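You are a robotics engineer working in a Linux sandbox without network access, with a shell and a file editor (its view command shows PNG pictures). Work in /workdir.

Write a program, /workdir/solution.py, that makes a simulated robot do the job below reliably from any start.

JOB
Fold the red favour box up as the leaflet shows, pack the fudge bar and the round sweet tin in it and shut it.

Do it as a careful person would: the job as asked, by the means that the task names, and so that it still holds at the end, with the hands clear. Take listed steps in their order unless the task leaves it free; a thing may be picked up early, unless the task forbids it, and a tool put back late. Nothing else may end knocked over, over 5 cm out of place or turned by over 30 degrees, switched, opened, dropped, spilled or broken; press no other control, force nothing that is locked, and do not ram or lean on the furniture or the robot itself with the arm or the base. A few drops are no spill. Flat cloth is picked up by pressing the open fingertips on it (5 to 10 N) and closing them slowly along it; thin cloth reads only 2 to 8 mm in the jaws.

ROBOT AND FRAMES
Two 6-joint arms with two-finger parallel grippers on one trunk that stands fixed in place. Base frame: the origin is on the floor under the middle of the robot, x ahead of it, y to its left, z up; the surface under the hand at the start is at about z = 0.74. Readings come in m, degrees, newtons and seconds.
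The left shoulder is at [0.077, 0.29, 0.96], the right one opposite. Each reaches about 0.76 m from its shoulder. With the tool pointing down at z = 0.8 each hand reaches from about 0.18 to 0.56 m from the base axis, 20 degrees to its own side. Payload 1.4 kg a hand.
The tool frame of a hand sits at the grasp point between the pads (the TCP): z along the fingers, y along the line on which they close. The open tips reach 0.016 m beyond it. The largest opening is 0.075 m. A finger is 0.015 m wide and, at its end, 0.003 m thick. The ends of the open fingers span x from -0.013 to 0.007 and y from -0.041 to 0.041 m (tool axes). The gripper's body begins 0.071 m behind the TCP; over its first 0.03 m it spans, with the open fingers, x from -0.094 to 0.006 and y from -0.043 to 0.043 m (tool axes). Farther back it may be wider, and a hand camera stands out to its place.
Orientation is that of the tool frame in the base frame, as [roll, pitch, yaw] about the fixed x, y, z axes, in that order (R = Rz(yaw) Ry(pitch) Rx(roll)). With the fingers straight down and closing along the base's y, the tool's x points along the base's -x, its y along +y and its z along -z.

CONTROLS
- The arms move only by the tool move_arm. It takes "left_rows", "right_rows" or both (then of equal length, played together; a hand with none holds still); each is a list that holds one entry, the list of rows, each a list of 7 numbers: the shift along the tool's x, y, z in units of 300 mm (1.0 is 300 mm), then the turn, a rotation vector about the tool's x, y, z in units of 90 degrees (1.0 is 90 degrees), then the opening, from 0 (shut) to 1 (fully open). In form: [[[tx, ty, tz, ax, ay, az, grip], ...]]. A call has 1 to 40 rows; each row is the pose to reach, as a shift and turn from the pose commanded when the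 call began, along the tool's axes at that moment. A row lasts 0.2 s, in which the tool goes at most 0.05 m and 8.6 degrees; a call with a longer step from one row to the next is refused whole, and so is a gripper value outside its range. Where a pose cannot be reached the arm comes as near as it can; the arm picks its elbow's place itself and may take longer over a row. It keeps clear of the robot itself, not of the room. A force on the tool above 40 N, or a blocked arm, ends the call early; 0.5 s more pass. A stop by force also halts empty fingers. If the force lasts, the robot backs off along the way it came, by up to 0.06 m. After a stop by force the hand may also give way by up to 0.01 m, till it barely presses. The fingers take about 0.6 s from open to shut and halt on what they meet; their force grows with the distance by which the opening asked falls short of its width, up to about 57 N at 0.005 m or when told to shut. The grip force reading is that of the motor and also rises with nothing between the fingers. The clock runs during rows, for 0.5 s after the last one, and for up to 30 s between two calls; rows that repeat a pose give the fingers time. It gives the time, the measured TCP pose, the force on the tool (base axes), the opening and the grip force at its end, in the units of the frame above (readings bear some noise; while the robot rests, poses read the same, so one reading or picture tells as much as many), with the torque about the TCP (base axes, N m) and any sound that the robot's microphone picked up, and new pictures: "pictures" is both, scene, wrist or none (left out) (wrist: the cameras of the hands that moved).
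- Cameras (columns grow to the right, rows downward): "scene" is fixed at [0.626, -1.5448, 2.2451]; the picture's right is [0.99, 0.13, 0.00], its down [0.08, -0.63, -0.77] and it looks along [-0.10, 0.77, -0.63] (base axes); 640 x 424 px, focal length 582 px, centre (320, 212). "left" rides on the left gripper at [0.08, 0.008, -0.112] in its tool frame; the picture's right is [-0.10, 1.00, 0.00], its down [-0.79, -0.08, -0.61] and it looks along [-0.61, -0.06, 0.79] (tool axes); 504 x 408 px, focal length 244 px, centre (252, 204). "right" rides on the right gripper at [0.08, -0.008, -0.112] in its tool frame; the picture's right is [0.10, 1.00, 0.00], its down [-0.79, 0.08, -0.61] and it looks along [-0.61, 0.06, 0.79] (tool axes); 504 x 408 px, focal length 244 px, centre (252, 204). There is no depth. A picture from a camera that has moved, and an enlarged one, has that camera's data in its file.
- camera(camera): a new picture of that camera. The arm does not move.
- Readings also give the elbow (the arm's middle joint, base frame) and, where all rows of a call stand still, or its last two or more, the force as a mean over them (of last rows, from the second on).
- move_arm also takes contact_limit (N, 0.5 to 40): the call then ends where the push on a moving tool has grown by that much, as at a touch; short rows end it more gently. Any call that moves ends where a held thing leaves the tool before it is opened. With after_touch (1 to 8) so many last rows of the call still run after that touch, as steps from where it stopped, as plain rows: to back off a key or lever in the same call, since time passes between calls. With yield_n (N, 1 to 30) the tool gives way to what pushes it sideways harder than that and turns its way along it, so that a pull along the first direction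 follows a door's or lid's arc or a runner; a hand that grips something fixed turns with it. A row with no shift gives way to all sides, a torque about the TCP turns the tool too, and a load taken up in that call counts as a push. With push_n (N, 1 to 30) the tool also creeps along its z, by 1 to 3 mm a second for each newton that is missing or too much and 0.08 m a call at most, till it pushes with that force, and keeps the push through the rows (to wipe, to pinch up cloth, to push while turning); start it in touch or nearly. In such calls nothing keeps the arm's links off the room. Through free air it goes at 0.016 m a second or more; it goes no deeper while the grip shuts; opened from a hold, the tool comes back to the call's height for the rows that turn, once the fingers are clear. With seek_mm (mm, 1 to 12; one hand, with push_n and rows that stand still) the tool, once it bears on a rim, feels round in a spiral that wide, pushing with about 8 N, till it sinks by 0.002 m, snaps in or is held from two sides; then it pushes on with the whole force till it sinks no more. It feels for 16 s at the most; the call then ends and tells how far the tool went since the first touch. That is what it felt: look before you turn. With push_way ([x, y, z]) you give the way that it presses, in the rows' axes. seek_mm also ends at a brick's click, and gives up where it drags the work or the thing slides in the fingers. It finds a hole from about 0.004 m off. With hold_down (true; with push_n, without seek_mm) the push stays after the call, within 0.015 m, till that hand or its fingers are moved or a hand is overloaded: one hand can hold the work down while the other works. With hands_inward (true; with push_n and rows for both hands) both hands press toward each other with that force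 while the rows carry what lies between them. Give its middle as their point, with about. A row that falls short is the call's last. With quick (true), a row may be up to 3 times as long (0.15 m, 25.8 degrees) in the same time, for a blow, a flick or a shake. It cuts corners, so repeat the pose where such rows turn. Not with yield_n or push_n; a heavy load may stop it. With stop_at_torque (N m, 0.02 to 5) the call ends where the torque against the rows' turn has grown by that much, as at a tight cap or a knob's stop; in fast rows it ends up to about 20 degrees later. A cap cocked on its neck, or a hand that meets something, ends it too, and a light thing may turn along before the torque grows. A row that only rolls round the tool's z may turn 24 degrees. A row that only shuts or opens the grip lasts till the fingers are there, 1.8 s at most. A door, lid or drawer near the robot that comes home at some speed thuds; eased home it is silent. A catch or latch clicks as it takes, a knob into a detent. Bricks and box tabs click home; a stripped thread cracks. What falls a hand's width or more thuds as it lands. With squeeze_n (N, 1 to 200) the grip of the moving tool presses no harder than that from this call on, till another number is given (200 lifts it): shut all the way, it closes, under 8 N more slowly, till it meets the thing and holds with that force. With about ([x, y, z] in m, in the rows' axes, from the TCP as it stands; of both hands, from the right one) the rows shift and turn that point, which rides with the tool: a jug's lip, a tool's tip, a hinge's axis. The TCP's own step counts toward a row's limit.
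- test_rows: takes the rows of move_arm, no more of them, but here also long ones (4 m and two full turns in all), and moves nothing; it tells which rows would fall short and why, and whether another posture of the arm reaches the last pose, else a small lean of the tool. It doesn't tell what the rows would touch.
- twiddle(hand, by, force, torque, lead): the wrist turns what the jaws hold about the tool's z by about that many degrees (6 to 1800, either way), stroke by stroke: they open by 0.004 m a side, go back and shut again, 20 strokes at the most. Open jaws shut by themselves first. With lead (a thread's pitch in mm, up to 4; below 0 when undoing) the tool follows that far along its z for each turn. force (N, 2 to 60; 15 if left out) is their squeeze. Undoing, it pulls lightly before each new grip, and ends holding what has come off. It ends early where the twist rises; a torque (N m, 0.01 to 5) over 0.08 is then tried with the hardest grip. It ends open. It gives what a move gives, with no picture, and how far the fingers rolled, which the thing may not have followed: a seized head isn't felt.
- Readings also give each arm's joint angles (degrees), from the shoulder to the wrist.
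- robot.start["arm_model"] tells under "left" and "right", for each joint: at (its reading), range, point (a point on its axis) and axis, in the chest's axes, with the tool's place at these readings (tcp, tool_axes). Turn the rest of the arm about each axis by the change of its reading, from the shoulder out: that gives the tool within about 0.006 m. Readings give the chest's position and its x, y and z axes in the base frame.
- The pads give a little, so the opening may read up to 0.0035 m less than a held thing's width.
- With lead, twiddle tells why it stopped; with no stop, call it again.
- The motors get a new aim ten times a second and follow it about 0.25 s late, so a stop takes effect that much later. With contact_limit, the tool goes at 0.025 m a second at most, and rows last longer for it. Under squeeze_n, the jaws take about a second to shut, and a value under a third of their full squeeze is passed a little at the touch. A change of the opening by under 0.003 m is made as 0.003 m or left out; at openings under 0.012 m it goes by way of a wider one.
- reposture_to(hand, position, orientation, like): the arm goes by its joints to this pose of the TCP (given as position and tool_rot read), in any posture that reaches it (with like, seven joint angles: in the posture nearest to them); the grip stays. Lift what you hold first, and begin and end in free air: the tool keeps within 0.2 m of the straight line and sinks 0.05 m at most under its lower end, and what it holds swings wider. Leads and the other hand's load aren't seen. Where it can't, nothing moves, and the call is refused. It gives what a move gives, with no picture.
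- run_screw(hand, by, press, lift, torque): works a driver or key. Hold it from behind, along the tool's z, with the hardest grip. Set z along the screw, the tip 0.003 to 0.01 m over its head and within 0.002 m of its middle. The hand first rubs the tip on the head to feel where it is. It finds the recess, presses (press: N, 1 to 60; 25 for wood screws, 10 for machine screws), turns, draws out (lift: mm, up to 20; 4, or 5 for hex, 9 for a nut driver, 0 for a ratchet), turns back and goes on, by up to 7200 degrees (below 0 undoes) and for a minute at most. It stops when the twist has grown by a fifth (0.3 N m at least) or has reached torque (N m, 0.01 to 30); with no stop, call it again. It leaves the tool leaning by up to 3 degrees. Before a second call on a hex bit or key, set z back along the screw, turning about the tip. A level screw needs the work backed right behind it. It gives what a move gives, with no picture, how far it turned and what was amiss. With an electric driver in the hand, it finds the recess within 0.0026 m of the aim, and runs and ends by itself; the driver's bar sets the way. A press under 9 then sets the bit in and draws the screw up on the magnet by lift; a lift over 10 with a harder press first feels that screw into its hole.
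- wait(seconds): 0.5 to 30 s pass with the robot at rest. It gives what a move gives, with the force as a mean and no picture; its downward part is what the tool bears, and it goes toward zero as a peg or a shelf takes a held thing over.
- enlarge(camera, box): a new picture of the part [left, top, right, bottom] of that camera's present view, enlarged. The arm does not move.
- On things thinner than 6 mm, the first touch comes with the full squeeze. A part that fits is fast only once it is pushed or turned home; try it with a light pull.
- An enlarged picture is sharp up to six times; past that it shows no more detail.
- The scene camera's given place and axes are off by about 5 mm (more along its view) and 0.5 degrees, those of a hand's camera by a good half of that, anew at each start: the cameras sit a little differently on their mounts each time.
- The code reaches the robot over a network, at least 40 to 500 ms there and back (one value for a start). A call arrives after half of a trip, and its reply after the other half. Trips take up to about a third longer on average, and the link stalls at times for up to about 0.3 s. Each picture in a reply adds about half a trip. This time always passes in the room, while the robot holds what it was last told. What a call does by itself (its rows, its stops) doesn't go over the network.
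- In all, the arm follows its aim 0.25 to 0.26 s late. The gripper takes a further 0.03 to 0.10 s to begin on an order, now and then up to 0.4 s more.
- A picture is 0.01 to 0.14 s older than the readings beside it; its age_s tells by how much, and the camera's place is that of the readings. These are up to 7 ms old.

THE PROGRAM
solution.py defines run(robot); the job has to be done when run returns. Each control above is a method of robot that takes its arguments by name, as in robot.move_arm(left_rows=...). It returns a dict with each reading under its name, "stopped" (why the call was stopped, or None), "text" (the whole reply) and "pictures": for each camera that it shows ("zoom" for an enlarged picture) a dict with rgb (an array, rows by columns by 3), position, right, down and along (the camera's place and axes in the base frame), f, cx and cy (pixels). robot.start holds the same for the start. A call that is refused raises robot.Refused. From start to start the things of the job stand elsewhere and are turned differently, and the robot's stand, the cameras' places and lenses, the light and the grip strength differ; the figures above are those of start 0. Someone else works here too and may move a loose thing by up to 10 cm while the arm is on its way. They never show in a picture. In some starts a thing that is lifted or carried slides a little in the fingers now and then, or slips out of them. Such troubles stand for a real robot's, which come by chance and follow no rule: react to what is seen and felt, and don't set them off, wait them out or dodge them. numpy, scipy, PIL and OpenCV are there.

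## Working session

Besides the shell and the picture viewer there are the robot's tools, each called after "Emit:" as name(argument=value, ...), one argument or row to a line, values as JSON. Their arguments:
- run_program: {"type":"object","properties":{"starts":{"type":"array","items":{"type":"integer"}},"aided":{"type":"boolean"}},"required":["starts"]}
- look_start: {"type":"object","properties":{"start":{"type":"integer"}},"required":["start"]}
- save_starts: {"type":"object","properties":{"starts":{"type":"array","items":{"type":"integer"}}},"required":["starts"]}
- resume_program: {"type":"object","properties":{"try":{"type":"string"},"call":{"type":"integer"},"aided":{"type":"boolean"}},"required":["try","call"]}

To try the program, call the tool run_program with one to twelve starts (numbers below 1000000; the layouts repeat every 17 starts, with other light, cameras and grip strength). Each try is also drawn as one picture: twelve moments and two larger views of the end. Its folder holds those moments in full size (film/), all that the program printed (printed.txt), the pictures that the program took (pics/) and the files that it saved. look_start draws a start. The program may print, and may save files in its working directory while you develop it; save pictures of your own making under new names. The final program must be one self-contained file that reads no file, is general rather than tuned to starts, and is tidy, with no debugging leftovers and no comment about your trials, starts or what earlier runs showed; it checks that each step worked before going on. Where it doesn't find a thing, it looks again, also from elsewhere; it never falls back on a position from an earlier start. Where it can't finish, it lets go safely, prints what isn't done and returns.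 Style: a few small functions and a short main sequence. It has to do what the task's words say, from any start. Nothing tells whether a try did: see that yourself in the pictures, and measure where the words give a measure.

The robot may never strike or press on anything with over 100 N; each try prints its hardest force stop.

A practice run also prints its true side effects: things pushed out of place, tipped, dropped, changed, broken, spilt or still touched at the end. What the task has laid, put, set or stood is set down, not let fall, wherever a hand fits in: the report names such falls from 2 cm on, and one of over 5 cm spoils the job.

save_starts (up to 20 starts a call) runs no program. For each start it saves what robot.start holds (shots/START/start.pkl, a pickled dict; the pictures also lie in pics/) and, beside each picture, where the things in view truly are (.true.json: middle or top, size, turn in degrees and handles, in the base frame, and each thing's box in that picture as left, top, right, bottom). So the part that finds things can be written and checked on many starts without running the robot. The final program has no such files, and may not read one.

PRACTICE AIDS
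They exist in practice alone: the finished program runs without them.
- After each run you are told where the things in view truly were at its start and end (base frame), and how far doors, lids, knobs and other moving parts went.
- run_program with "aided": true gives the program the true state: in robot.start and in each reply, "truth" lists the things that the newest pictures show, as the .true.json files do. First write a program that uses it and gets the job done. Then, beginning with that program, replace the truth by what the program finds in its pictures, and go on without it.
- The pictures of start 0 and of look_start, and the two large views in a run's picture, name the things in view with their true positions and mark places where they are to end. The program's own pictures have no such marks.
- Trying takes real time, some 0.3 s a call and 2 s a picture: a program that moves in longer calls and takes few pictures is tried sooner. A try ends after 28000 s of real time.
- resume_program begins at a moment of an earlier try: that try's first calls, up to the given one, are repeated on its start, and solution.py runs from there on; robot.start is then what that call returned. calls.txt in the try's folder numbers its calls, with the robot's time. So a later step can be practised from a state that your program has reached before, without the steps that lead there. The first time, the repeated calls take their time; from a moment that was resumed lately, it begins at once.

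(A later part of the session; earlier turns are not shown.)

View /workdir/pics/z.png

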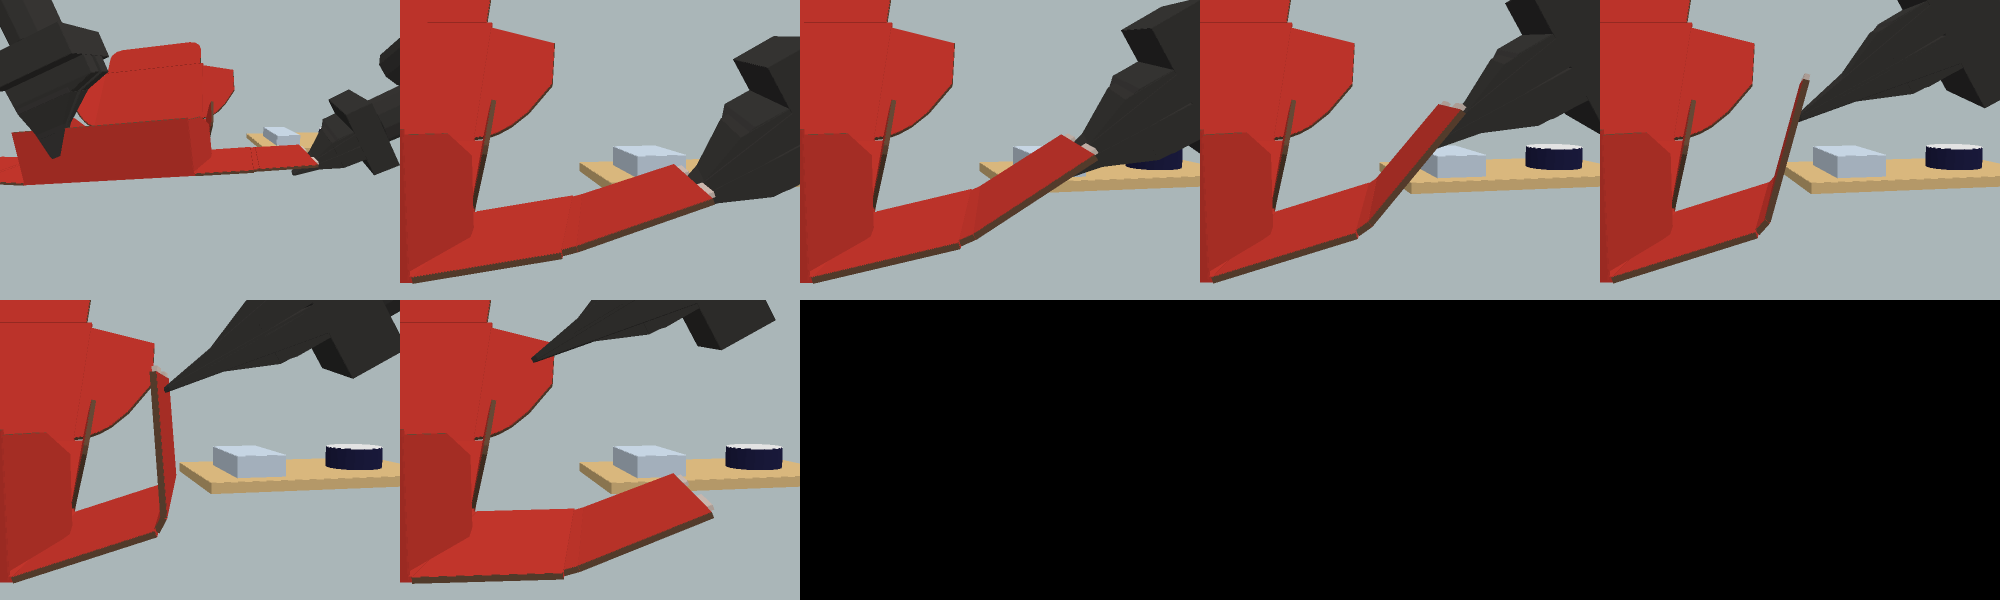

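```bash
cd /workdir/dev; python3 - <<'E'
s=open('exp.py').read()
s=s.replace("((268,12,rig.panels()),(222,10,rig.panels(chain(side,12,4,3))),(208,40,rig.panels(chain(side,23,8,7))))","((268,14,rig.panels()),(192,14,rig.panels(chain(side,30,4,3))),(186,40,rig.panels(chain(side,34,8,7))))")
s=s.replace("(213,(32,11,10),0,0,100,(-1,1)),(214,(55,13,11),0,0,70,(-1,1)),(215,(75,15,13),0,0.02,60,(-1,0)),(216,(92,18,15)","(200,(42,9,7),0,0,100,(-1,1)),(206,(58,10,8),0,0,70,(-1,1)),(211,(76,12,10),0,0.02,60,(-1,0)),(216,(92,15,12)").replace("tilt(10)","tilt(16)")
s=s.replace("a=rig.left;a.move([a.goal@pose(-.08*Z)]);look(a);show(a)","a=rig.left;sync(rig);a.move([pose(-.1*rig.box[:3,0])@a.goal]);look(rig.right);show(a)")
open('exp.py','w').write(s)
E
python3 go.py local 15 w2,over,toB,ears,hl,sr from=cal | cut -c1-200 > /tmp/o; grep MARK /tmp/o; sed -n '/MARK w2/,/MARK over/p;/MARK hl/,$p' /tmp/o; python3 go.py real 15 redo,over,toB,ears,hl,sr from=back@026
```

```text
MARK w2 18 t=35 [360 245 -0 -52 0] fw:79 bw:69 llw:10
MARK over 29 t=66 [357 240 -0 -50 0] fw:77 bw:76 l:2 rbe:-3 lbe:-3 llw:2
MARK toB 36 t=80 [387 229 -0 -90 0] fw:78 bw:72 rbe:-3 lbe:-3 llw:2
MARK ears 62 t=158 [387 229 -0 -90 0] fw:74 bw:71 rfe:76 rbe:76 lfe:75 lbe:74 llw:3
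MARK hl 65 t=165 [389 228 -0 -90 0] fw:89 bw:72 rfe:76 rbe:76 lfe:75 lbe:74 llw:3
MARK sr 79 t=188 [393 228 -0 -90 0] fw:89 bw:72 rfe:67 rbe:75 rwt:16 riw:7 lfe:74 lbe:74 llw:4
MARK w2 18 t=35 [360 245 -0 -52 0] fw:79 bw:69 llw:10
press r [0. 0. 0. 0. 1. 0.] [ 0.6 -0.3  0.7] [ 0.7 -0.3 -0.7]
20 hold r tip 206 -3 0 err 3 -3 -1 F 2 -5 28 w54.9/1 [360 245 0 -52 0] Rf-/riw=27 Rf+/riw=2
plan back wall l 1:c4h8
[[-7 -7 -5 -5 -5 -5 -5 -5 -5]
 [ 4  4  5  5  5  5  5  5  5]
 [ 5  5  7  7  7  7  7  7  7]]
22 4 l tip -91 62 57 err -3 3 4 F -17 7 9 w-1.9/47 [358 241 4 -51 2] bw:90 l:-3 row:2 llw:-8 Rf+/riw=16 Rf-/riw=27 Lf+/bw=12 Lrails/llw=21
24 7 l tip -90 29 29 err -2 1 1 F -5 4 14 w-1.8/48 [357 240 -0 -50 0] bw:141 l:0 rbe:-3 row:-0 lbe:-3 llw:0 Lf+/bw=12 Lrails/llw=21 Rf+/riw=17 Rf-/riw=19 Lf-/bw=4
25 9 l tip -88 87 53 err 0 0 0 F 0 0 0 w-1.8/48 [357 240 -0 -50 0] bw:76 l:3 Lf+/bw=11 Lf-/bw=4 Rf+/riw=14 Rf-/riw=15
MARK over 29 t=66 [357 240 -0 -50 0] fw:77 bw:76 l:2 rbe:-3 lbe:-3 llw:2
MARK hl 65 t=165 [389 228 -0 -90 0] fw:89 bw:72 rfe:76 rbe:76 lfe:75 lbe:74 llw:3
plan right r 9:h3 10:c4
[[ 7  9  9  9  7  7  6  4  2  0  0  0  0]
 [ 1  1  1  1  1  1 -1 -2 -4 -6 -6 -6 -6]
 [ 7  5  5  5  7  7  8  9  9  8  8  8  8]]
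67 tilted l tip -67 -66 46 err -1 0 0 F 0 0 0 w2.4/57 [389 234 26 -91 13] fw:87 low:12 Lf+/fw=80 Lf-/fw=81
68 under r tip 192 0 13 err 0 0 -1 F 0 0 0 w-1.8/48 [388 235 21 -91 10] row:2 low:9 Lf+/fw=67 Lf-/fw=68 Rf+top/riw=0
70 5 r tip 151 -1 89 err -2 -1 3 F 0 0 0 w-1.8/48 [392 229 -0 -90 0] fw:89 rwt:16 riw:8 low:1 Lf+/fw=72 Lf-/fw=69 Rf+top/riw=1 Rf+mid/riw=1 Rf+/riw=4
71 7 r tip 110 0 87 err -2 -1 1 F 0 0 0 w60.0/0 [392 229 -0 -90 0] Lf+/fw=65 Lf-/fw=66
72 9 r tip 87 -2 63 err -6 -3 0 F 0 0 0 w60.0/0 [393 229 -0 -90 0] Lf+/fw=65 Lf-/fw=65
73 10 r tip 87 -6 45 err -4 -6 -6 F 0 0 1 w50.0/0 [393 229 -0 -90 0] rfe:70 Lf+/fw=65 Lf-/fw=65 Rf-/rfe=1
74 11 r tip 97 -4 29 err 2 -4 -5 F 0 1 0 w38.0/0 [393 228 -0 -90 0] rfe:58 Lf+/fw=64 Lf-/fw=64 Rf-/rfe=3
75 12 r tip 98 0 25 err 2 0 -1 F 0 1 5 w28.0/0 [393 228 -0 -90 0] rfe:56 Lf+/fw=59 Lf-/fw=58 Rf-/rfe=2 Rf-mid/rfe=6
76 13 r tip 105 -5 19 err 0 -5 -5 F -1 0 1 w9.9/1 [393 228 -0 -90 0] rfe:51 Lf+/fw=63 Lf-/fw=63 Rf-mid/rfe=5
77 nipped r tip 107 -6 19 err 2 -6 -5 F -1 0 1 w-1.8/48 [393 228 -0 -90 0] rfe:56 Lf+/fw=64 Lf-/fw=64 Rf-mid/rfe=3
79 free r tip 105 -11 92 err 0 -1 -1 F 0 0 0 w40.0/0 [393 228 -0 -90 0] rfe:67 Lf+/fw=60 Lf-/fw=60 Rf-mid/rfe=2 Rf-/rfe=1
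MARK sr 79 t=188 [393 228 -0 -90 0] fw:89 bw:72 rfe:67 rbe:75 rwt:16 riw:7 lfe:74 lbe:74 llw:4
 real 33s
resume try 026_start15 call 67
```

```bash
cd /workdir/dev; python3 go.py local 15 sr from=hl exp=dbg.py cols=5 set="CALLS=[70];EVERY=2;WATCH=['row','rwt','riw'];HAND='right';EYE=(0,-.3,.03);AT=(.19,0,.05);HALF=.08" | tail -n +7
```

```text
    [ 26.  54. 102.  -6. -55.  41.] [192.  -3.  17.] row:13 rwt:13 riw:12 Rf+mid/riw=1
    [ 26.  52. 102.  -3. -54.  42.] [190.  -3.  32.] row:17 rwt:16 riw:13 Rf+/riw=3
    [ 27.  49. 102.  -1. -53.  43.] [185.  -3.  45.] row:18 rwt:30 riw:21 Rf+/riw=4
    [ 28.  47. 101.   1. -53.  44.] [175.  -4.  65.] row:19 rwt:43 riw:29 Rf+/riw=3
    [ 29.  46.  98.   8. -50.  43.] [167.  -4.  75.] row:19 rwt:48 riw:32 Rf+/riw=3
    [ 31.  45.  94.  15. -46.  43.] [161.  -4.  83.] row:19 rwt:50 riw:35
    [ 32.  44.  90.  20. -44.  43.] [153.  -5.  92.] row:1 rwt:16 riw:7
 real 5s
```

View /workdir/pics/z.png

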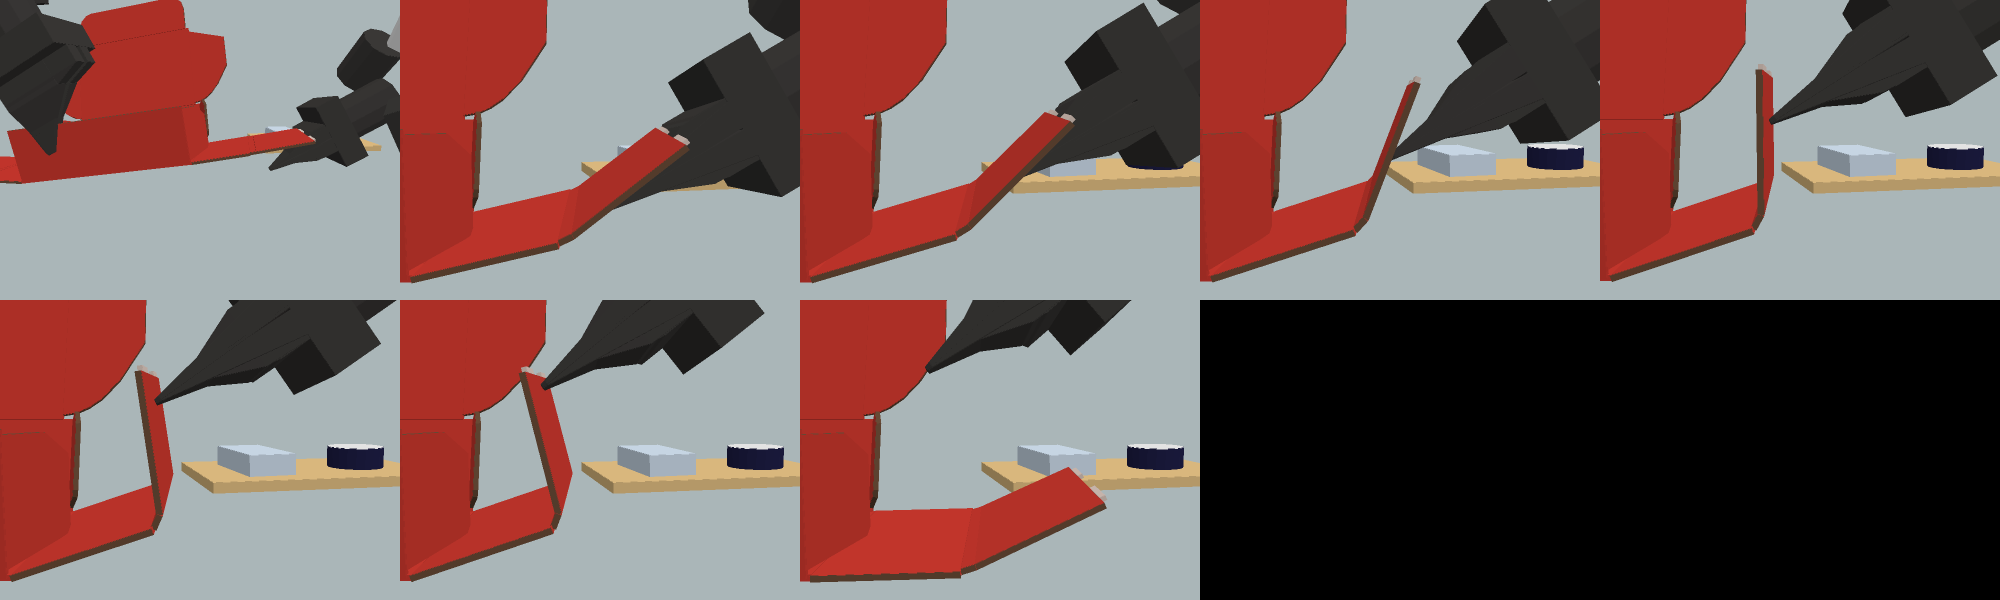

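```bash
cd /workdir/dev; python3 - <<'E'
s=open('exp.py').read()
s=s.replace("k=settle(b,c);bend(b,c,[90],k,force=-3*Z);settle(b,c)","k=settle(b,c)")
s=s.replace("        go(a,S,P,i,j)\n        if LOCAL(rig): j>7","        go(a,S,P,i,j)\n        if j==7: bend(b,'front wall',[93],rig.tracker.angle('front wall'),force=-18*Z)\n        if LOCAL(rig): j>7")
open('exp.py','w').write(s)
E
python3 go.py local 15 hl,sr from=ears | cut -c1-200; python3 go.py real 15 redo,over,toB,ears,hl,sr from=back@026
```

```text
hold l 2.0 [-1.   0.1 -0.2]
64 closed l tip -55 -75 30 err 0 0 1 F 0 -3 8 w2.4/57 [388 229 -0 -90 0] Lf+/f=12 Lf-/f=9 Lf+/fw=57 Lf-/fw=57
settle [387.7 229. ] -90.0 73 [388 229 -0 -90 0] fw:73 bw:71 rfe:76 rbe:76 lfe:75 lbe:74 llw:3
MARK hl 64 t=164 [388 229 -0 -90 0] fw:73 bw:71 rfe:76 rbe:76 lfe:75 lbe:74 llw:3
plan right r
[[ 7  9  9  9  7  7  6  4  2  0  0  0  0]
 [ 1  1  1  1  1  1 -1 -2 -4 -5 -4 -4 -4]
 [ 7  5  5  5  7  7  8  9  9  9  9  9  9]]
66 tilted l tip -66 -76 45 err -1 0 -1 F 0 -1 -1 w2.3/57 [388 235 28 -90 14] low:11 lwt:2 Lf+/fw=68 Lf-/fw=67
67 under r tip 192 0 14 err 0 0 0 F 0 0 0 w-1.8/48 [388 237 25 -89 12] low:9 Lf+/fw=71 Lf-/fw=72
69 5 r tip 153 0 86 err 0 0 0 F 1 0 -1 w-1.8/47 [389 231 0 -89 0] row:56 rwt:12 riw:10 low:2 Lf+/fw=71 Lf-/fw=72 Rf+mid/riw=1 Rf+/riw=2
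71 7 r tip 111 1 87 err -1 0 1 F 1 0 1 w60.0/0 [389 231 -0 -89 0] fw:92 rfe:89 rbe:85 row:79 rwt:28 riw:24 Lf+/fw=65 Lf-/fw=66 Rf+/riw=3
72 9 r tip 85 0 67 err -8 -1 3 F 1 0 4 w60.0/0 [388 231 -0 -90 0] rbe:95 row:84 rwt:49 riw:43 low:0 Lf+/fw=70 Lf-/fw=72 Rf+/riw=4
73 10 r tip 82 -1 63 err -9 -1 13 F 5 -5 21 w49.8/2 [388 231 -0 -90 0] rbe:103 row:90 rwt:29 riw:70 Lf+/fw=71 Lf-/fw=69 Rf+/riw=22 Rf-/row=2
74 11 r tip 86 0 62 err -9 0 28 F 5 -10 42 w40.3/26 [388 231 -0 -90 0] rbe:98 rwt:4 riw:98 Lf+/fw=65 Lf-/fw=65 Rf+/riw=43 Rf-/row=30 Rf-/rwt=10
  STOP force [-12.  -9.  53.]
Traceback (most recent call last):
  File "/tmp/loc15/prog.py", line 483, in move
    self.follow(rows, **options)
    ~~~~~~~~~~~^^^^^^^^^^^^^^^^^
  File "/tmp/loc15/prog.py", line 735, in _checked
    return _follow(arm,rows,**o)
  File "/tmp/loc15/prog.py", line 508, in follow
    raise Failed(f"the {self.hand} hand was stopped on its way")
Failed: the right hand was stopped on its way

75  l tip -56 -65 30 err -1 0 -1 F -1 1 15 w2.2/57 [389 231 0 -89 0] rwt:-1 riw:105 Lf+/fw=71 Lf-/fw=69 Rf-/row=58 Rf-/rwt=19 Rf+/riw=69
75  r tip 88 1 62 err 0 0 0 F 7 -2 6 w35.6/57 [389 231 0 -89 0] 
 real 7s
resume try 026_start15 call 67
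```

Emit:
resume_program(
  try="026_start15",
  call=67,
  aided=true,
)

```text
start 15: the program ran to its end; ended at 280 s after 72 calls; force stops 1, the hardest at 44 N; side effects: favour front is still touched; favour right inner is still touched; picture: runs/028_start15/film.png
truly, at the start (base frame, m): red favour box middle [0.346, 0.249, 0.741], turned -38.0 degrees; fudge bar middle [0.623, -0.015, 0.758], turned -164.0 degrees; red favour box inside top [0.348, 0.252, 0.743], turned -38.0 degrees; round sweet tin middle [0.645, -0.118, 0.759], turned -168.0 degrees; water jug middle [0.531, -0.629, 0.865], turned 135.0 degrees; red favour box left outer wall middle [0.235, 0.335, 0.741], turned to 0.0 degrees (shut 90.0, open 0.0); red favour box front wall middle [0.286, 0.171, 0.741], turned to 0.0 degrees (shut 90.0, open 0.0); red favour box left front ear middle [0.18, 0.254, 0.741], turned to -0.0 degrees (shut 90.0, open 0.0); red favour box left wall top middle [0.206, 0.357, 0.741], turned to 0.0 degrees (shut 90.0, open 0.0); red favour box back wall middle [0.407, 0.327, 0.741], turned to -0.0 degrees (shut 90.0, open 0.0); red favour box left back ear middle [0.299, 0.409, 0.741], turned to 0.0 degrees (shut 90.0, open 0.0); red favour box left inner wall middle [0.178, 0.379, 0.741], turned to 0.0 degrees (shut 90.0, open 0.0); red favour box right outer wall middle [0.457, 0.163, 0.741], turned to 0.0 degrees (shut 90.0, open 0.0); red favour box right front ear middle [0.393, 0.089, 0.741], turned to -0.0 degrees (shut 90.0, open 0.0); red favour box right back ear middle [0.513, 0.244, 0.741], turned to 0.0 degrees (shut 90.0, open 0.0); red favour box lid middle [0.466, 0.404, 0.741], turned to 0.0 degrees (shut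 90.0, open 0.0)
truly, at the end (base frame, m): red favour box middle [0.396, 0.232, 0.741], turned -96.0 degrees; fudge bar middle [0.623, -0.015, 0.758], turned -164.0 degrees; red favour box inside top [0.4, 0.232, 0.743], turned -96.0 degrees; round sweet tin middle [0.645, -0.118, 0.759], turned -168.0 degrees; red favour box right inner wall middle [0.389, 0.16, 0.815], turned to 57.4 degrees (shut 90.0, open 0.0); red favour box right wall top middle [0.386, 0.127, 0.81], turned to 27.2 degrees (shut 90.0, open 0.0); red favour box front wall middle [0.331, 0.239, 0.774], turned to 92.0 degrees (shut 90.0, open 0.0); red favour box right outer wall middle [0.385, 0.125, 0.774], turned to 90.5 degrees (shut 90.0, open 0.0); red favour box right front ear middle [0.351, 0.132, 0.772], turned to 90.3 degrees (shut 90.0, open 0.0); red favour box right back ear middle [0.443, 0.131, 0.783], turned to 106.6 degrees (shut 90.0, open 0.0); red favour box left front ear middle [0.347, 0.373, 0.773], turned to 4.9 degrees (shut 90.0, open 0.0); red favour box left outer wall middle [0.41, 0.373, 0.742], turned to 0.8 degrees (shut 90.0, open 0.0); red favour box back wall middle [0.479, 0.224, 0.77], turned to 60.1 degrees (shut 90.0, open 0.0); red favour box left back ear middle [0.466, 0.343, 0.782], turned to 66.0 degrees (shut 90.0, open 0.0); red favour box right lid wing middle [0.516, 0.098, 0.855], turned to 0.0 degrees (shut 90.0, open 0.0); red favour box left wall top middle [0.414, 0.408, 0.743], turned to 1.2 degrees (shut 90.0, open 0.0)
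truly, parts that move: red favour box left outer wall turns from 90 (shut) to 0 (open) degrees: 0 at the start, 0 to 3.6 on the way, 0.8 at the end; red favour box front wall turns from 90 (shut) to 0 (open) degrees: 0 at the start, 0 to 92.1 on the way, 92 at the end; red favour box left front ear turns from 90 (shut) to 0 (open) degrees: -0 at the start, -0.9 to 5.8 on the way, 4.9 at the end; red favour box left wall top turns from 90 (shut) to 0 (open) degrees: 0 at the start, 0 to 5.5 on the way, 1.2 at the end; red favour box back wall turns from 90 (shut) to 0 (open) degrees: -0 at the start, -0 to 139.8 on the way, 60.1 at the end; red favour box left back ear turns from 90 (shut) to 0 (open) degrees: 0 at the start, -5.2 to 132.7 on the way, 66 at the end; red favour box left inner wall turns from 90 (shut) to 0 (open) degrees: 0 at the start, 0 to 1.1 on the way, 1 at the end; red favour box right outer wall turns from 90 (shut) to 0 (open) degrees: 0 at the start, 0 to 95.1 on the way, 90.5 at the end
```

```bash
cd /workdir/dev; W=170 ./last.sh 4 .8
```

```text
/workdir/runs/028_start15
  LIMIT left [85.4 88.9 58.5 -1.4 25.7 -9.5]
69  l tip -179 103 162 err -2 1 -2 F 1 -2 0 w60.2/0 [353 238 -0 -49 0] 
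MARK redo 69 t=125 [353 238 -0 -49 0] fw:79 bw:72 llw:14
press r [0. 0. 0. 0. 2. 0.] [ 0.6 -0.3  0.7] [ 0.6 -0.4 -0.7]
  LIMIT right [107.3  52.7  36.6  42.3  37.8  -7.1]
71 hold r tip 205 -6 -4 err 2 -6 -5 F 1 -6 26 w54.6/0 [353 239 1 -49 0] 
plan back wall l
[[-6 -7 -7 -7 -5 -5 -5 -5 -6]
 [ 4  5  5  5  6  6  6  6  4]
 [ 7  5  5  5  7  7  7  7  7]]
  LIMIT left [85.4 64.  66.9 -1.4 32.4 -9.5]
73 4 l tip -90 55 51 err -2 -2 -2 F -1 4 -1 w0.0/38 [353 239 1 -49 0] bw:112 l:0 llw:18 
76 7 l tip -87 27 33 err 1 -1 5 F -3 6 13 w0.0/39 [350 236 -0 -48 0] bw:140 rbe:-5 lbe:-5 
77 9 l tip -89 86 53 err -1 -2 0 F 1 3 -1 w0.0/38 [350 236 1 -48 0] bw:77 rbe:-1 lbe:-1 
MARK over 81 t=150 [349 234 1 -48 0] fw:78 bw:68 llw:18
hold l 2.0 [-1.   0.  -0.2]
83 closed l tip -3 -74 29 err -3 -2 -1 F -1 -1 3 w2.2/50 [349 235 -0 -48 0] 
settle [348.5 234.3] -48.2 79 [349 235 -0 -48 0] fw:78 bw:67 llw:18
84 carried l tip -33 -29 28 err -2 -1 0 F 1 -1 0 w2.2/50 [379 238 1 -89 0] bw:64 
MARK toB 87 t=165 [378 238 -0 -89 0] fw:78 bw:64 llw:18
press r [0.] [ 0.3 -0.2  0.9] [ 0.9 -0.1 -0.4]
89 hold r tip 43 -6 2 err 3 -6 0 F 5 -3 17 w0.0/37 [378 238 -0 -89 0] 
plan left back ear l 0:c10 1:c6 2:c7 3:c11 4:c3
91 swept l tip -75 49 46 err -1 -4 -1 F 0 -1 3 w0.0/39 [378 238 -0 -89 0] bw:71 lbe:133 
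93  l tip -126 46 52 err 2 0 3 F -1 2 -1 w0.0/38 [378 238 -0 -89 0] bw:61 lbe:75 
plan left front ear l
95 swept l tip -72 -49 40 err 2 -7 -1 F -2 -1 -2 w0.0/38 [394 233 -0 -96 0] fw:85 lfe:4 lbe:66 
97  l tip -126 -69 42 err -2 1 -1 F 2 -1 1 w0.0/38 [396 234 -0 -97 0] fw:88 
press l [0.] [-0.4 -0.   0.9] [-0.9 -0.3 -0.4]
102 hold l tip -40 -8 0 err 0 -8 -1 F -2 -2 15 w0.0/39 [398 235 -0 -98 0] fw:79 
plan right back ear r 1:c7 2:c6
104 swept r tip 75 56 47 err 0 0 0 F -2 2 -1 w0.0/38 [399 235 -0 -97 0] bw:56 rbe:129 
106  r tip 132 45 47 err 2 -1 -4 F -2 2 -1 w0.0/39 [399 235 -0 -97 0] rbe:65 
plan right front ear r
108 swept r tip 73 -44 44 err -1 -3 3 F 4 -1 2 w0.0/39 [399 235 -0 -97 0] fw:71 rfe:132 
110  r tip 130 -35 40 err 2 -1 -3 F -3 2 -1 w0.0/39 [399 235 -0 -97 0] rfe:66 
MARK ears 113 t=247 [399 235 -0 -97 0] fw:71 bw:55 rfe:66 rbe:64 lfe:5 lbe:66 llw:18
hold l 2.0 [-1.   0.1 -0.3]
115 closed l tip -55 -77 27 err 0 -1 -1 F 1 1 2 w2.2/50 [399 236 1 -97 0] 
settle [397.8 235.1] -97.1 71 [399 236 1 -97 0] fw:70 bw:55 rfe:66 rbe:64 lfe:5 lbe:66 llw:18
MARK hl 115 t=254 [399 236 1 -97 0] fw:70 bw:55 rfe:66 rbe:64 lfe:5 lbe:66 llw:18
plan right r
[[ 7  8  8  8  8  7  6  4  2  0  0  0  0]
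 [ 2  2  2  2  2  2  2  0 -1 -4 -4 -4 -3]
 [ 7  5  5  5  5  7  8  9 10  9  9  9 10]]
117 tilted l tip -78 -68 43 err -14 8 0 F 1 -2 5 w2.3/50 [411 257 26 -96 10] low:3 lwt:6 
119 under r tip 192 0 13 err 0 0 -1 F 1 -1 2 w0.0/38 [410 256 26 -97 10] 
124 5 r tip 152 0 87 err -1 0 1 F 1 -1 -3 w0.0/38 [396 232 1 -96 0] rfe:78 rbe:72 row:62 rwt:6 riw:4 low:1 lwt:1 
128 7 r tip 110 -5 90 err -2 3 2 F 3 0 3 w60.3/0 [396 232 -0 -96 0] fw:92 rfe:90 rbe:94 row:90 rwt:19 riw:14 
131 9 r tip 90 -5 74 err -2 2 10 F 9 0 14 w59.5/0 [396 232 -0 -96 0] bw:58 rbe:104 rwt:36 riw:39 
134 10 r tip 89 1 68 err -3 1 18 F 7 -5 27 w50.3/0 [396 232 -0 -96 0] rwt:29 riw:54 
137 11 r tip 85 4 62 err -10 4 28 F 8 -7 37 w38.1/0 [396 232 -0 -96 0] bw:60 rbe:106 rwt:26 riw:59 
  NOTE 138 stopped in row 1 (right hand): the force on the tool passed its limit at 44 N (the readings are from after the stop); the commanded pose is now the measured on
Traceback (most recent call last):
  File "solution.py", line 483, in move
    self.follow(rows, **options)
    ~~~~~~~~~~~^^^^^^^^^^^^^^^^^
  File "solution.py", line 735, in _checked
    return _follow(arm,rows,**o)
  File "solution.py", line 508, in follow
    raise Failed(f"the {self.hand} hand was stopped on its way")
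<run_path>.Failed: the right hand was stopped on its way

138  l tip -49 -69 29 err 6 -3 0 F 0 -2 3 w2.5/50 [396 232 -0 -96 0] rwt:27 riw:57 
138  r tip 79 6 75 err 0 0 0 F 6 -3 13 w28.3/1 [396 232 -0 -96 0] 
```

View /workdir/pics/z.png

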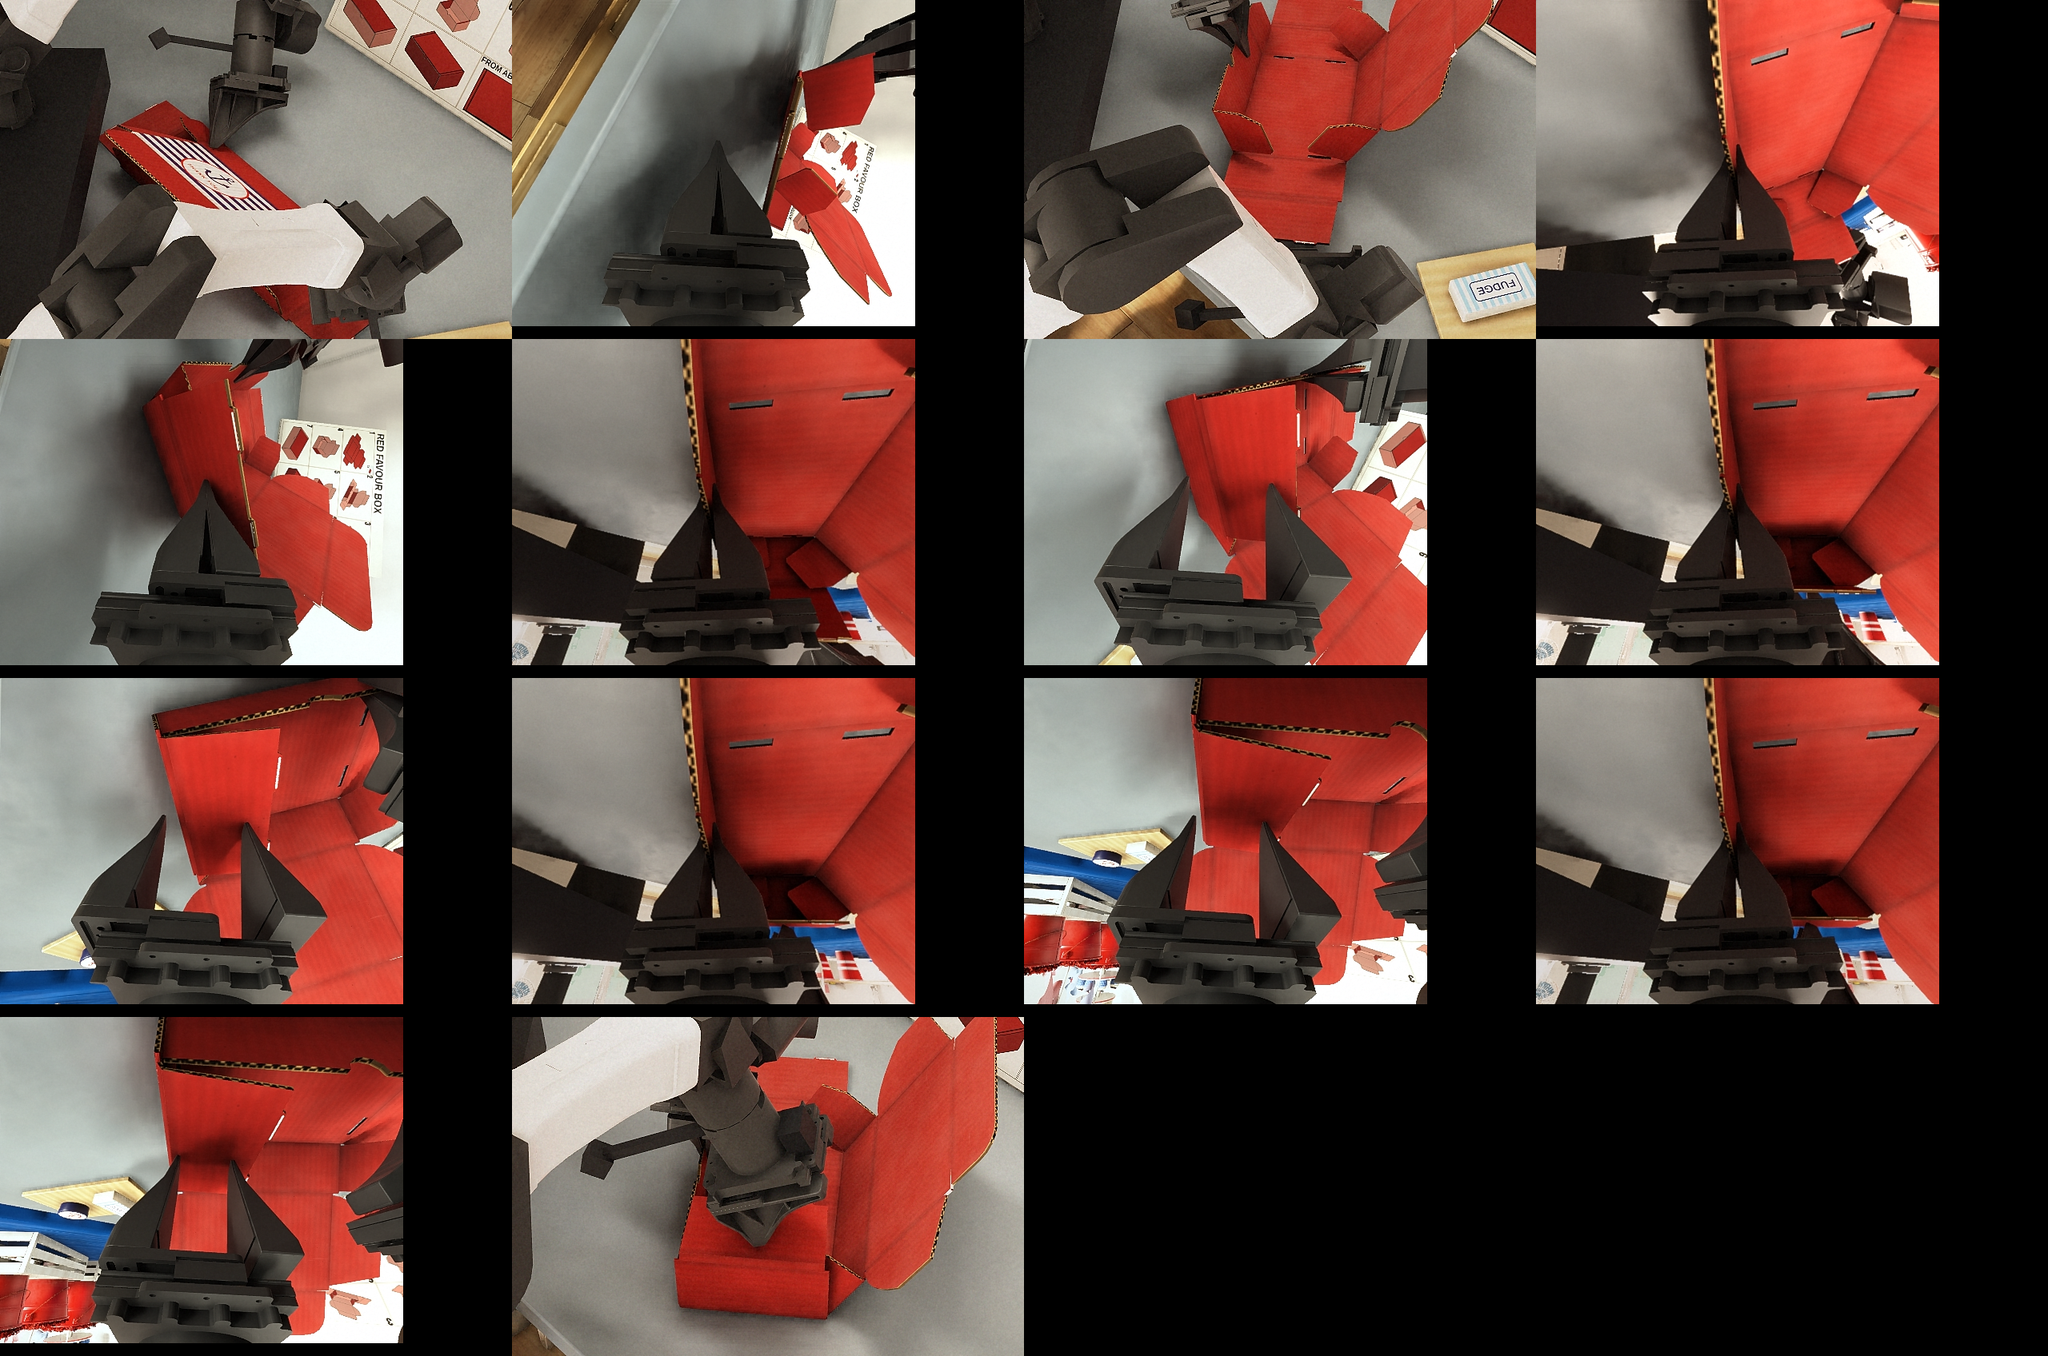

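```bash
cd /workdir/dev
sed -i 's/yld=32,mu=.7,mucard=.4,rho=.45/yld=30,mu=.7,mucard=.4,rho=.6/; s/\.67\*(d.qpos/.62*(d.qpos/; s/{-4 if "ear" in nm else -1}/{-6 if "ear" in nm else -2}/' sim.py
python3 - <<'E'
s=open('exp.py').read()
i=s.index('def st_back');j=s.index('def st_w3')
s=s[:i]+'''def st_back(rig):
    a,b=rig.left,rig.right;c='back wall';w='left lid wing';B=rig.box
    press(b,(82,-40),25,[{c:k} for k in range(80,126,15)])
    S=[fork(apply(B,np.array(p)/1000),Z,rig.panels({w:v})) for p,v in(((-175,215,35),18),((-165,215,6),18),((-135,216,4),40))]
    for x,y,k,l in((-125,218,5,1),(-97,220,10,4),(-97,222,22,10),(-97,225,36,16),(-97,228,52,20),(-97,230,66,22)):
        P=rig.panels({c:k,'lid':l,w:35});S.append(fork(apply(P['lid'],np.array((x,y,-1.4))/1000),P['lid'][:3,2],P,torque(rig,c,k)/.16,JAWS,.02))
    F=lambda k:B[:3,:3]@(0,-sin(k),cos(k))*torque(rig,c,k)/.065;G=hand_at((-.08,.233,0),(cos(30),-sin(30),0),-Y)
    for k,l,f,j in((70,20,0*Z,0),(95,0,F(95),0),(110,-2,F(110),0),(120,-2,F(120),0),(90,0,0*Z,0),(80,0,0*Z,JAWS)):
        P=rig.panels({c:k,'lid':l,w:0});S.append(Step((P['lid']@G)[None],P,f,j,False))
    P=plan(a,S);a.travel(P[0]);look(a);go(a,S,P,1,2);a.trim()
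    for i,j in((2,5),(5,9),(9,10),(10,13)): go(a,S,P,i,j);show(a,j)
    rig.call('wait',seconds=3);b.shoot();show(a);go(a,S,P,13,15);a.move([P[-1]@pose(-.09*Z)]);look(a);off(b);show(a);park(b)
'''+s[j:]
i=s.index('def raise_side');j=s.index('def finger');s=s[:i]+s[j:]
i=s.index('def roll_side');j=s.index('def hold_front');s=s[:i]+s[j:]
i=s.index('def side_wall');j=s.index('def st_redo')
s=s[:i]+'''def raise_side(a,side,s):
    rig=a.rig;b=rig.other(a);hold_front(b,s*.055,s*20);sync(rig);B=rig.box;n=f'{side} inner wall';G=b.goal;E=B@pose(-s*.108*X)
    S=[free(rig,(s*x,0,z),k and chain(side,*k)) for x,z,k in((268,14,None),(192,14,(30,4,3)),(188,40,(34,8,7)))]
    S+=[touch(rig,n,(s*x,0),chain(side,*k),f,off) for x,k,f,off in((200,(42,6,5),1,0),(203,(60,7,6),1.5,0),(205,(78,8,7),2,0),(205,(96,10,8),2.5,0),(205,(70,3,2),0,0),(205,(42,0,0),0,8))]
    P=plan(a,S,side);a.travel(P[0],jaws=0);b.move([pose(.002*Z)@E@spin(Y,-s*15)@inv(E)@G]);show(b,'tilted')
    go(a,S,P,1,2);b.move([G,G],force=[0*Z,-15*Z]);go(a,S,P,2,7);b.shoot();show(a,'raised');go(a,S,P,7,9,.02);let_go(b);look(b);show(a)
def bars(b,side,s):
    rig=b.rig;sync(rig);B=rig.box;A=B@hand_at((0,0,0),(-s*sin(30),0,-cos(30)),-s*X,(-.019,0,-.002));A[:3,3]-=B[:3,3]
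    def spot(end,e,k): return apply(inv(B)@rig.panels({f'{end} wall':k})[f'{side} {end} ear'],(s*.153,e*.121,0))
    k0=rig.tracker.angle('back wall');P=[];W=[];F=[]
    for k,up,f in[(k0,.015,0)]+[(k,0,.1*(k-k0)) for k in np.linspace(k0,90,5)]+[(92,0,20)]:
        p=spot('back',1,k);w=min(.07,p[1]-spot('front',-1,k)[1]-.004);P.append(pose(apply(B,p-(w/2+.002)*Y+up*Z))@A);W.append(w);F.append(-f*Z)
    print('bars',[b.strain(Step(T[None],rig.panels(),0*Z,w,False))[1].T.round()[0] for T,w in zip(P[:1],W)])
    b.travel(P[0],jaws=W[0]);b.trim()
    for i,j in((1,4),(4,7)): b.move(P[i:j],force=F[i:j],jaws=W[i:j],pace=.008);b.shoot();show(b,'bars');zoom(rig,(s*.1,0,.06),.1,(s*.1,-.2,.07))
    look(b)
def roll_side(a,side,s):
    rig=a.rig;b=rig.other(a);sync(rig);B=rig.box;out=s*B[:3,0];n=f'{side} inner wall'
    def make(sg):
        S=[]
        for x,k,off,jaws,tol,f in((220,None,12,0,70,(0,0)),(218,(58,8,7),0,0.02,60,(-1,0)),(217,(78,18,15),0,.06,45,(-2,-1)),(217,(92,32,28),0,.07,30,(-2,-2)),(217,(92,47,43),0,.06,20,(-3,-3)),(218,(92,62,56),0,.05,0,(-2,-5))):
            P=rig.panels(k and chain(side,*k));S.append(finger(apply(P[n],np.array((s*x,0,-1.4-off))/1000),out,jaws,tol,P,f[0]*out+f[1]*Z,sg))
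        for x,z,jaws,k,f in((76,34,.038,(72,66),-5),(82,26,.028,(80,73),-5),(100,24,.01,(90,90),-5)):
            S.append(finger(apply(B,np.array((s*x,0,z))/1000),out,jaws,0,rig.panels(chain(side,90,*k)),f*Z,sg))
        return S
    S,P=either(a,make,side);dirs(rig,P);a.travel(P[0],jaws=0)
    for i,j in((1,4),(4,5),(5,6),(6,7),(7,8),(8,9)):
        go(a,S,P,i,j)
        if LOCAL(rig): j>5 and zoom(rig,(s*.1,0,.04),.08,(-s*.05,-.2,.07))
        else: save(a.shoot().rgb,'z' if j>5 else 'o')
        show(a,j)
    a.move([P[-1]]*3,force=-6*Z,jaws=0);a.shoot();show(a,'nipped');zoom(rig,(s*.1,0,.04),.08,(-s*.05,-.2,.07))
    a.move([P[-1],pose(.06*Z)@P[-1]@pose(-.01*Z)],jaws=.04);look(a,not LOCAL(rig));show(a,'free')
def st_rr(rig): raise_side(rig.right,'right',1)
def st_bars(rig): bars(rig.left,'left',-1)
def st_sr(rig): roll_side(rig.right,'right',1);off(rig.left);look(rig.left)
def st_rl(rig): park(rig.left);raise_side(rig.left,'left',-1)
def st_sl(rig): press(rig.right,(20,0),22,[{}],(.5,-.1,.8));roll_side(rig.left,'left',-1);off(rig.right);look(rig.right)
'''+s[j:]
s=s.replace("press(b,(-s*40,0),12,","press(b,(-s*25,0),25,").replace("(s*150,e*102),135)","(s*155,e*(102 if e>0 else 92)),145)").replace("rest=.67*(k1-32)+5","rest=.62*(k1-22)").replace("carry(a,.35,.24,-40)","carry(a,.36,.235,-50)")
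open('exp.py','w').write(s)
E
python3 go.py local 15 cal,front,lift,back,toB,ears,rr,bars,sr | cut -c1-200 > /tmp/o; grep MARK /tmp/o; sed -n '/MARK lift/,/MARK back/p;/MARK ears/,$p' /tmp/o
```

```text
MARK cal 16 t=30 [346 249 -0 -38 0]
MARK front 39 t=66 [365 237 -0 -50 0] fw:74 rfe:-4 lfe:-4
MARK lift 48 t=79 [362 239 -0 -51 0] fw:73 rfe:-4 lfe:-4 llw:18
MARK back 65 t=116 [362 239 -0 -51 0] fw:71 bw:46 l:-1 rfe:-4 lfe:-3 llw:10
MARK toB 71 t=130 [382 229 -0 -90 0] fw:71 bw:46 l:-2 rfe:-3 lfe:-3 llw:10
MARK ears 97 t=208 [382 229 -0 -90 0] fw:68 bw:44 l:-2 rfe:78 rbe:76 lfe:77 lbe:74 llw:12
MARK rr 108 t=229 [395 229 -0 -92 0] fw:65 bw:45 l:-2 rfe:78 rbe:76 row:40 rwt:4 riw:4 lfe:57 lbe:74 low:2 llw:12
MARK bars 115 t=236 [395 227 7 -93 4] fw:65 bw:90 rfe:78 rbe:86 row:36 rwt:4 riw:4 lfe:51 lbe:59 low:4 llw:12
MARK lift 48 t=79 [362 239 -0 -51 0] fw:73 rfe:-4 lfe:-4 llw:18
press r [ 3.  3. 10.  5.] [ 0.3 -0.3  0.9] [-0.9 -0.2  0.3]
50 hold r tip 86 -43 0 err 4 -3 -2 F 3 -3 29 w-1.9/47 [362 239 -0 -51 0] Rf-/f=23 Rf+/f=7
plan  l 4:c4 10:c63 11:c63 12:j20c63
55 5 l tip -62 206 49 err -1 1 -1 F -1 0 -1 w75.0/0 [364 239 -0 -52 0] bw:10 l:7 llw:27 Rf+/f=7 Rf-/f=23 Lf+/llw=2
56 9 l tip -79 62 147 err -2 1 -2 F -1 2 -1 w75.0/0 [367 240 0 -53 0] bw:67 l:24 llw:18 Rf+/f=8 Rf-/f=24 Lf+/llw=3 Lf+/l=3
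57 10 l tip -83 91 158 err -3 2 -4 F 0 1 -2 w2.5/57 [362 239 0 -51 0] llw:1 Rf+/f=6 Rf-/f=22 Lf+/l=58 Lf+/llw=13 Lf-/l=57 Lf+/tf=11 Lf-/llw=3
58 13 l tip -83 -10 144 err -3 4 -1 F -3 3 1 w2.4/57 [362 239 -0 -51 0] bw:113 l:6 Rf+/f=6 Rf-/f=22 Lf+/l=72 Lf-/l=60 Lf-/llw=6 Lf+/llw=10 Lf-/tf=4
60  l tip -84 -8 145 err -4 5 -1 F -3 3 1 w2.4/57 [361 239 -0 -50 0] bw:111 l:9 Rf+/f=6 Rf-/f=22 Lf+/l=68 Lf-/l=59 Lf-/tf=3 Lf+/llw=7 Lf-/llw=12
  LIMIT left [91.9 93.1 64.3 -1.2 27.5 11.5]
64  l tip -158 110 206 err -1 6 -2 F 0 0 0 w75.0/0 [362 239 -0 -51 0] bw:46 l:-1 llw:9 Rf+/f=8 Rf-/f=24 Lf+/l=66 Lf-/l=66 Lf-/tf=4 Lf-/llw=17 Lf+/llw=10 Lf+/tf=1
MARK back 65 t=116 [362 239 -0 -51 0] fw:71 bw:46 l:-1 rfe:-4 lfe:-3 llw:10
MARK ears 97 t=208 [382 229 -0 -90 0] fw:68 bw:44 l:-2 rfe:78 rbe:76 lfe:77 lbe:74 llw:12
hold l 3.0 [ 0.9 -0.1  0.3]
99 closed l tip -55 -69 34 err 0 9 7 F -3 -3 14 w2.3/57 [396 230 0 -90 0] fw:64 lfe:37 Lf+/f=20 Lf-/f=15 Lf+/fw=59 Lf-mid/lfe=28 Lf-/fw=63
settle [395.4 229. ] -90.0 65 [396 230 0 -90 0] fw:64 bw:45 l:-2 rfe:78 rbe:75 lfe:37 lbe:74 llw:12
plan right r
101 tilted l tip -66 -83 48 err -1 0 -1 F 0 0 0 w2.4/57 [396 234 28 -90 15] lfe:41 low:14 Lf+/fw=65 Lf-/fw=62 Lf-mid/lfe=14
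105 raised r tip 91 0 92 err 1 0 -2 F 3 0 0 w-1.8/48 [395 228 1 -91 0] rfe:94 rbe:96 row:91 rwt:20 riw:17 lfe:52 low:2 Lf+/fw=63 Lf-/fw=67 Lf-mid/lfe=15 Rf+mid/riw=1 Rf+/riw=2 Rf-/riw=3
108  r tip 185 7 58 err 0 0 0 F 0 0 0 w-1.8/48 [395 229 -0 -92 0] rfe:78 rbe:76 row:40 rwt:4 riw:4 lfe:57 Lf+/fw=60 Lf-/fw=67 Lf-mid/lfe=19 Rf-/riw=3 Rf+/riw=1
MARK rr 108 t=229 [395 229 -0 -92 0] fw:65 bw:45 l:-2 rfe:78 rbe:76 row:40 rwt:4 riw:4 lfe:57 lbe:74 low:2 llw:12
bars [array([0., 0., 0.])]
112 bars l tip -93 11 63 err 0 4 1 F 0 1 4 w70.0/0 [395 229 -0 -92 0] bw:63 Lf-/lbe=5
114 bars l tip -107 -9 36 err -14 -6 -11 F -3 -4 18 w38.7/3 [395 227 7 -93 4] bw:90 l:1 rbe:86 row:36 lfe:51 lbe:59 low:4 Lf-/lbe=18 Lf+/lfe=1
MARK bars 115 t=236 [395 227 7 -93 4] fw:65 bw:90 rfe:78 rbe:86 row:36 rwt:4 riw:4 lfe:51 lbe:59 low:4 llw:12
plan right r
[[ 7  5  4  2  0  0  0  0  0]
 [-1 -3 -4 -5 -6 -6 -4 -4 -4]
 [ 7  8  8  8  8  8  9  9  9]]
117 4 r tip 106 2 80 err 2 -2 -2 F 2 0 1 w69.9/1 [387 268 -0 -94 0] bw:45 l:-2 rfe:87 row:84 rwt:13 riw:8 lfe:54 lbe:62 low:2 Lf+/lfe=1 Lf-/lbe=18 Rf+mid/riw=2 Lf+mid/lfe=1 Rf+/riw=3 Lf-mid/lbe=3
118 5 r tip 81 1 77 err -12 -1 7 F 2 -2 10 w59.9/1 [387 269 -0 -94 0] rfe:98 rbe:104 row:92 rwt:32 riw:26 Lf+mid/lfe=1 Lf-mid/lbe=3 Rf+/riw=10
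119 6 r tip 68 0 70 err -23 0 20 F 4 -8 26 w49.9/1 [387 269 -0 -94 0] fw:67 bw:48 rfe:110 rbe:117 row:97 rwt:34 riw:38 lfe:52 Lf+mid/lfe=4 Lf-mid/lbe=3 Rf+/riw=27
120 7 r tip 62 1 68 err -33 1 34 F 5 -9 42 w38.1/1 [387 269 -0 -94 0] rbe:119 riw:43 lbe:60 Lf+mid/lfe=2 Lf-mid/lbe=2 Rf+/riw=43
  STOP force [-12.  -6.  51.]
Traceback (most recent call last):
  File "/tmp/loc15/prog.py", line 483, in move
    self.follow(rows, **options)
    ~~~~~~~~~~~^^^^^^^^^^^^^^^^^
  File "/tmp/loc15/prog.py", line 735, in _checked
    return _follow(arm,rows,**o)
  File "/tmp/loc15/prog.py", line 508, in follow
    raise Failed(f"the {self.hand} hand was stopped on its way")
Failed: the right hand was stopped on its way

121  l tip -121 -8 20 err -26 -3 -27 F -1 -1 2 w38.9/1 [387 269 -0 -94 0] rbe:116 riw:40 Lf+mid/lfe=2 Lf-mid/lbe=3 Rf+/riw=53
121  r tip 58 1 70 err 0 0 0 F 3 -1 7 w27.9/1 [387 269 -0 -94 0] 
 real 49s
```

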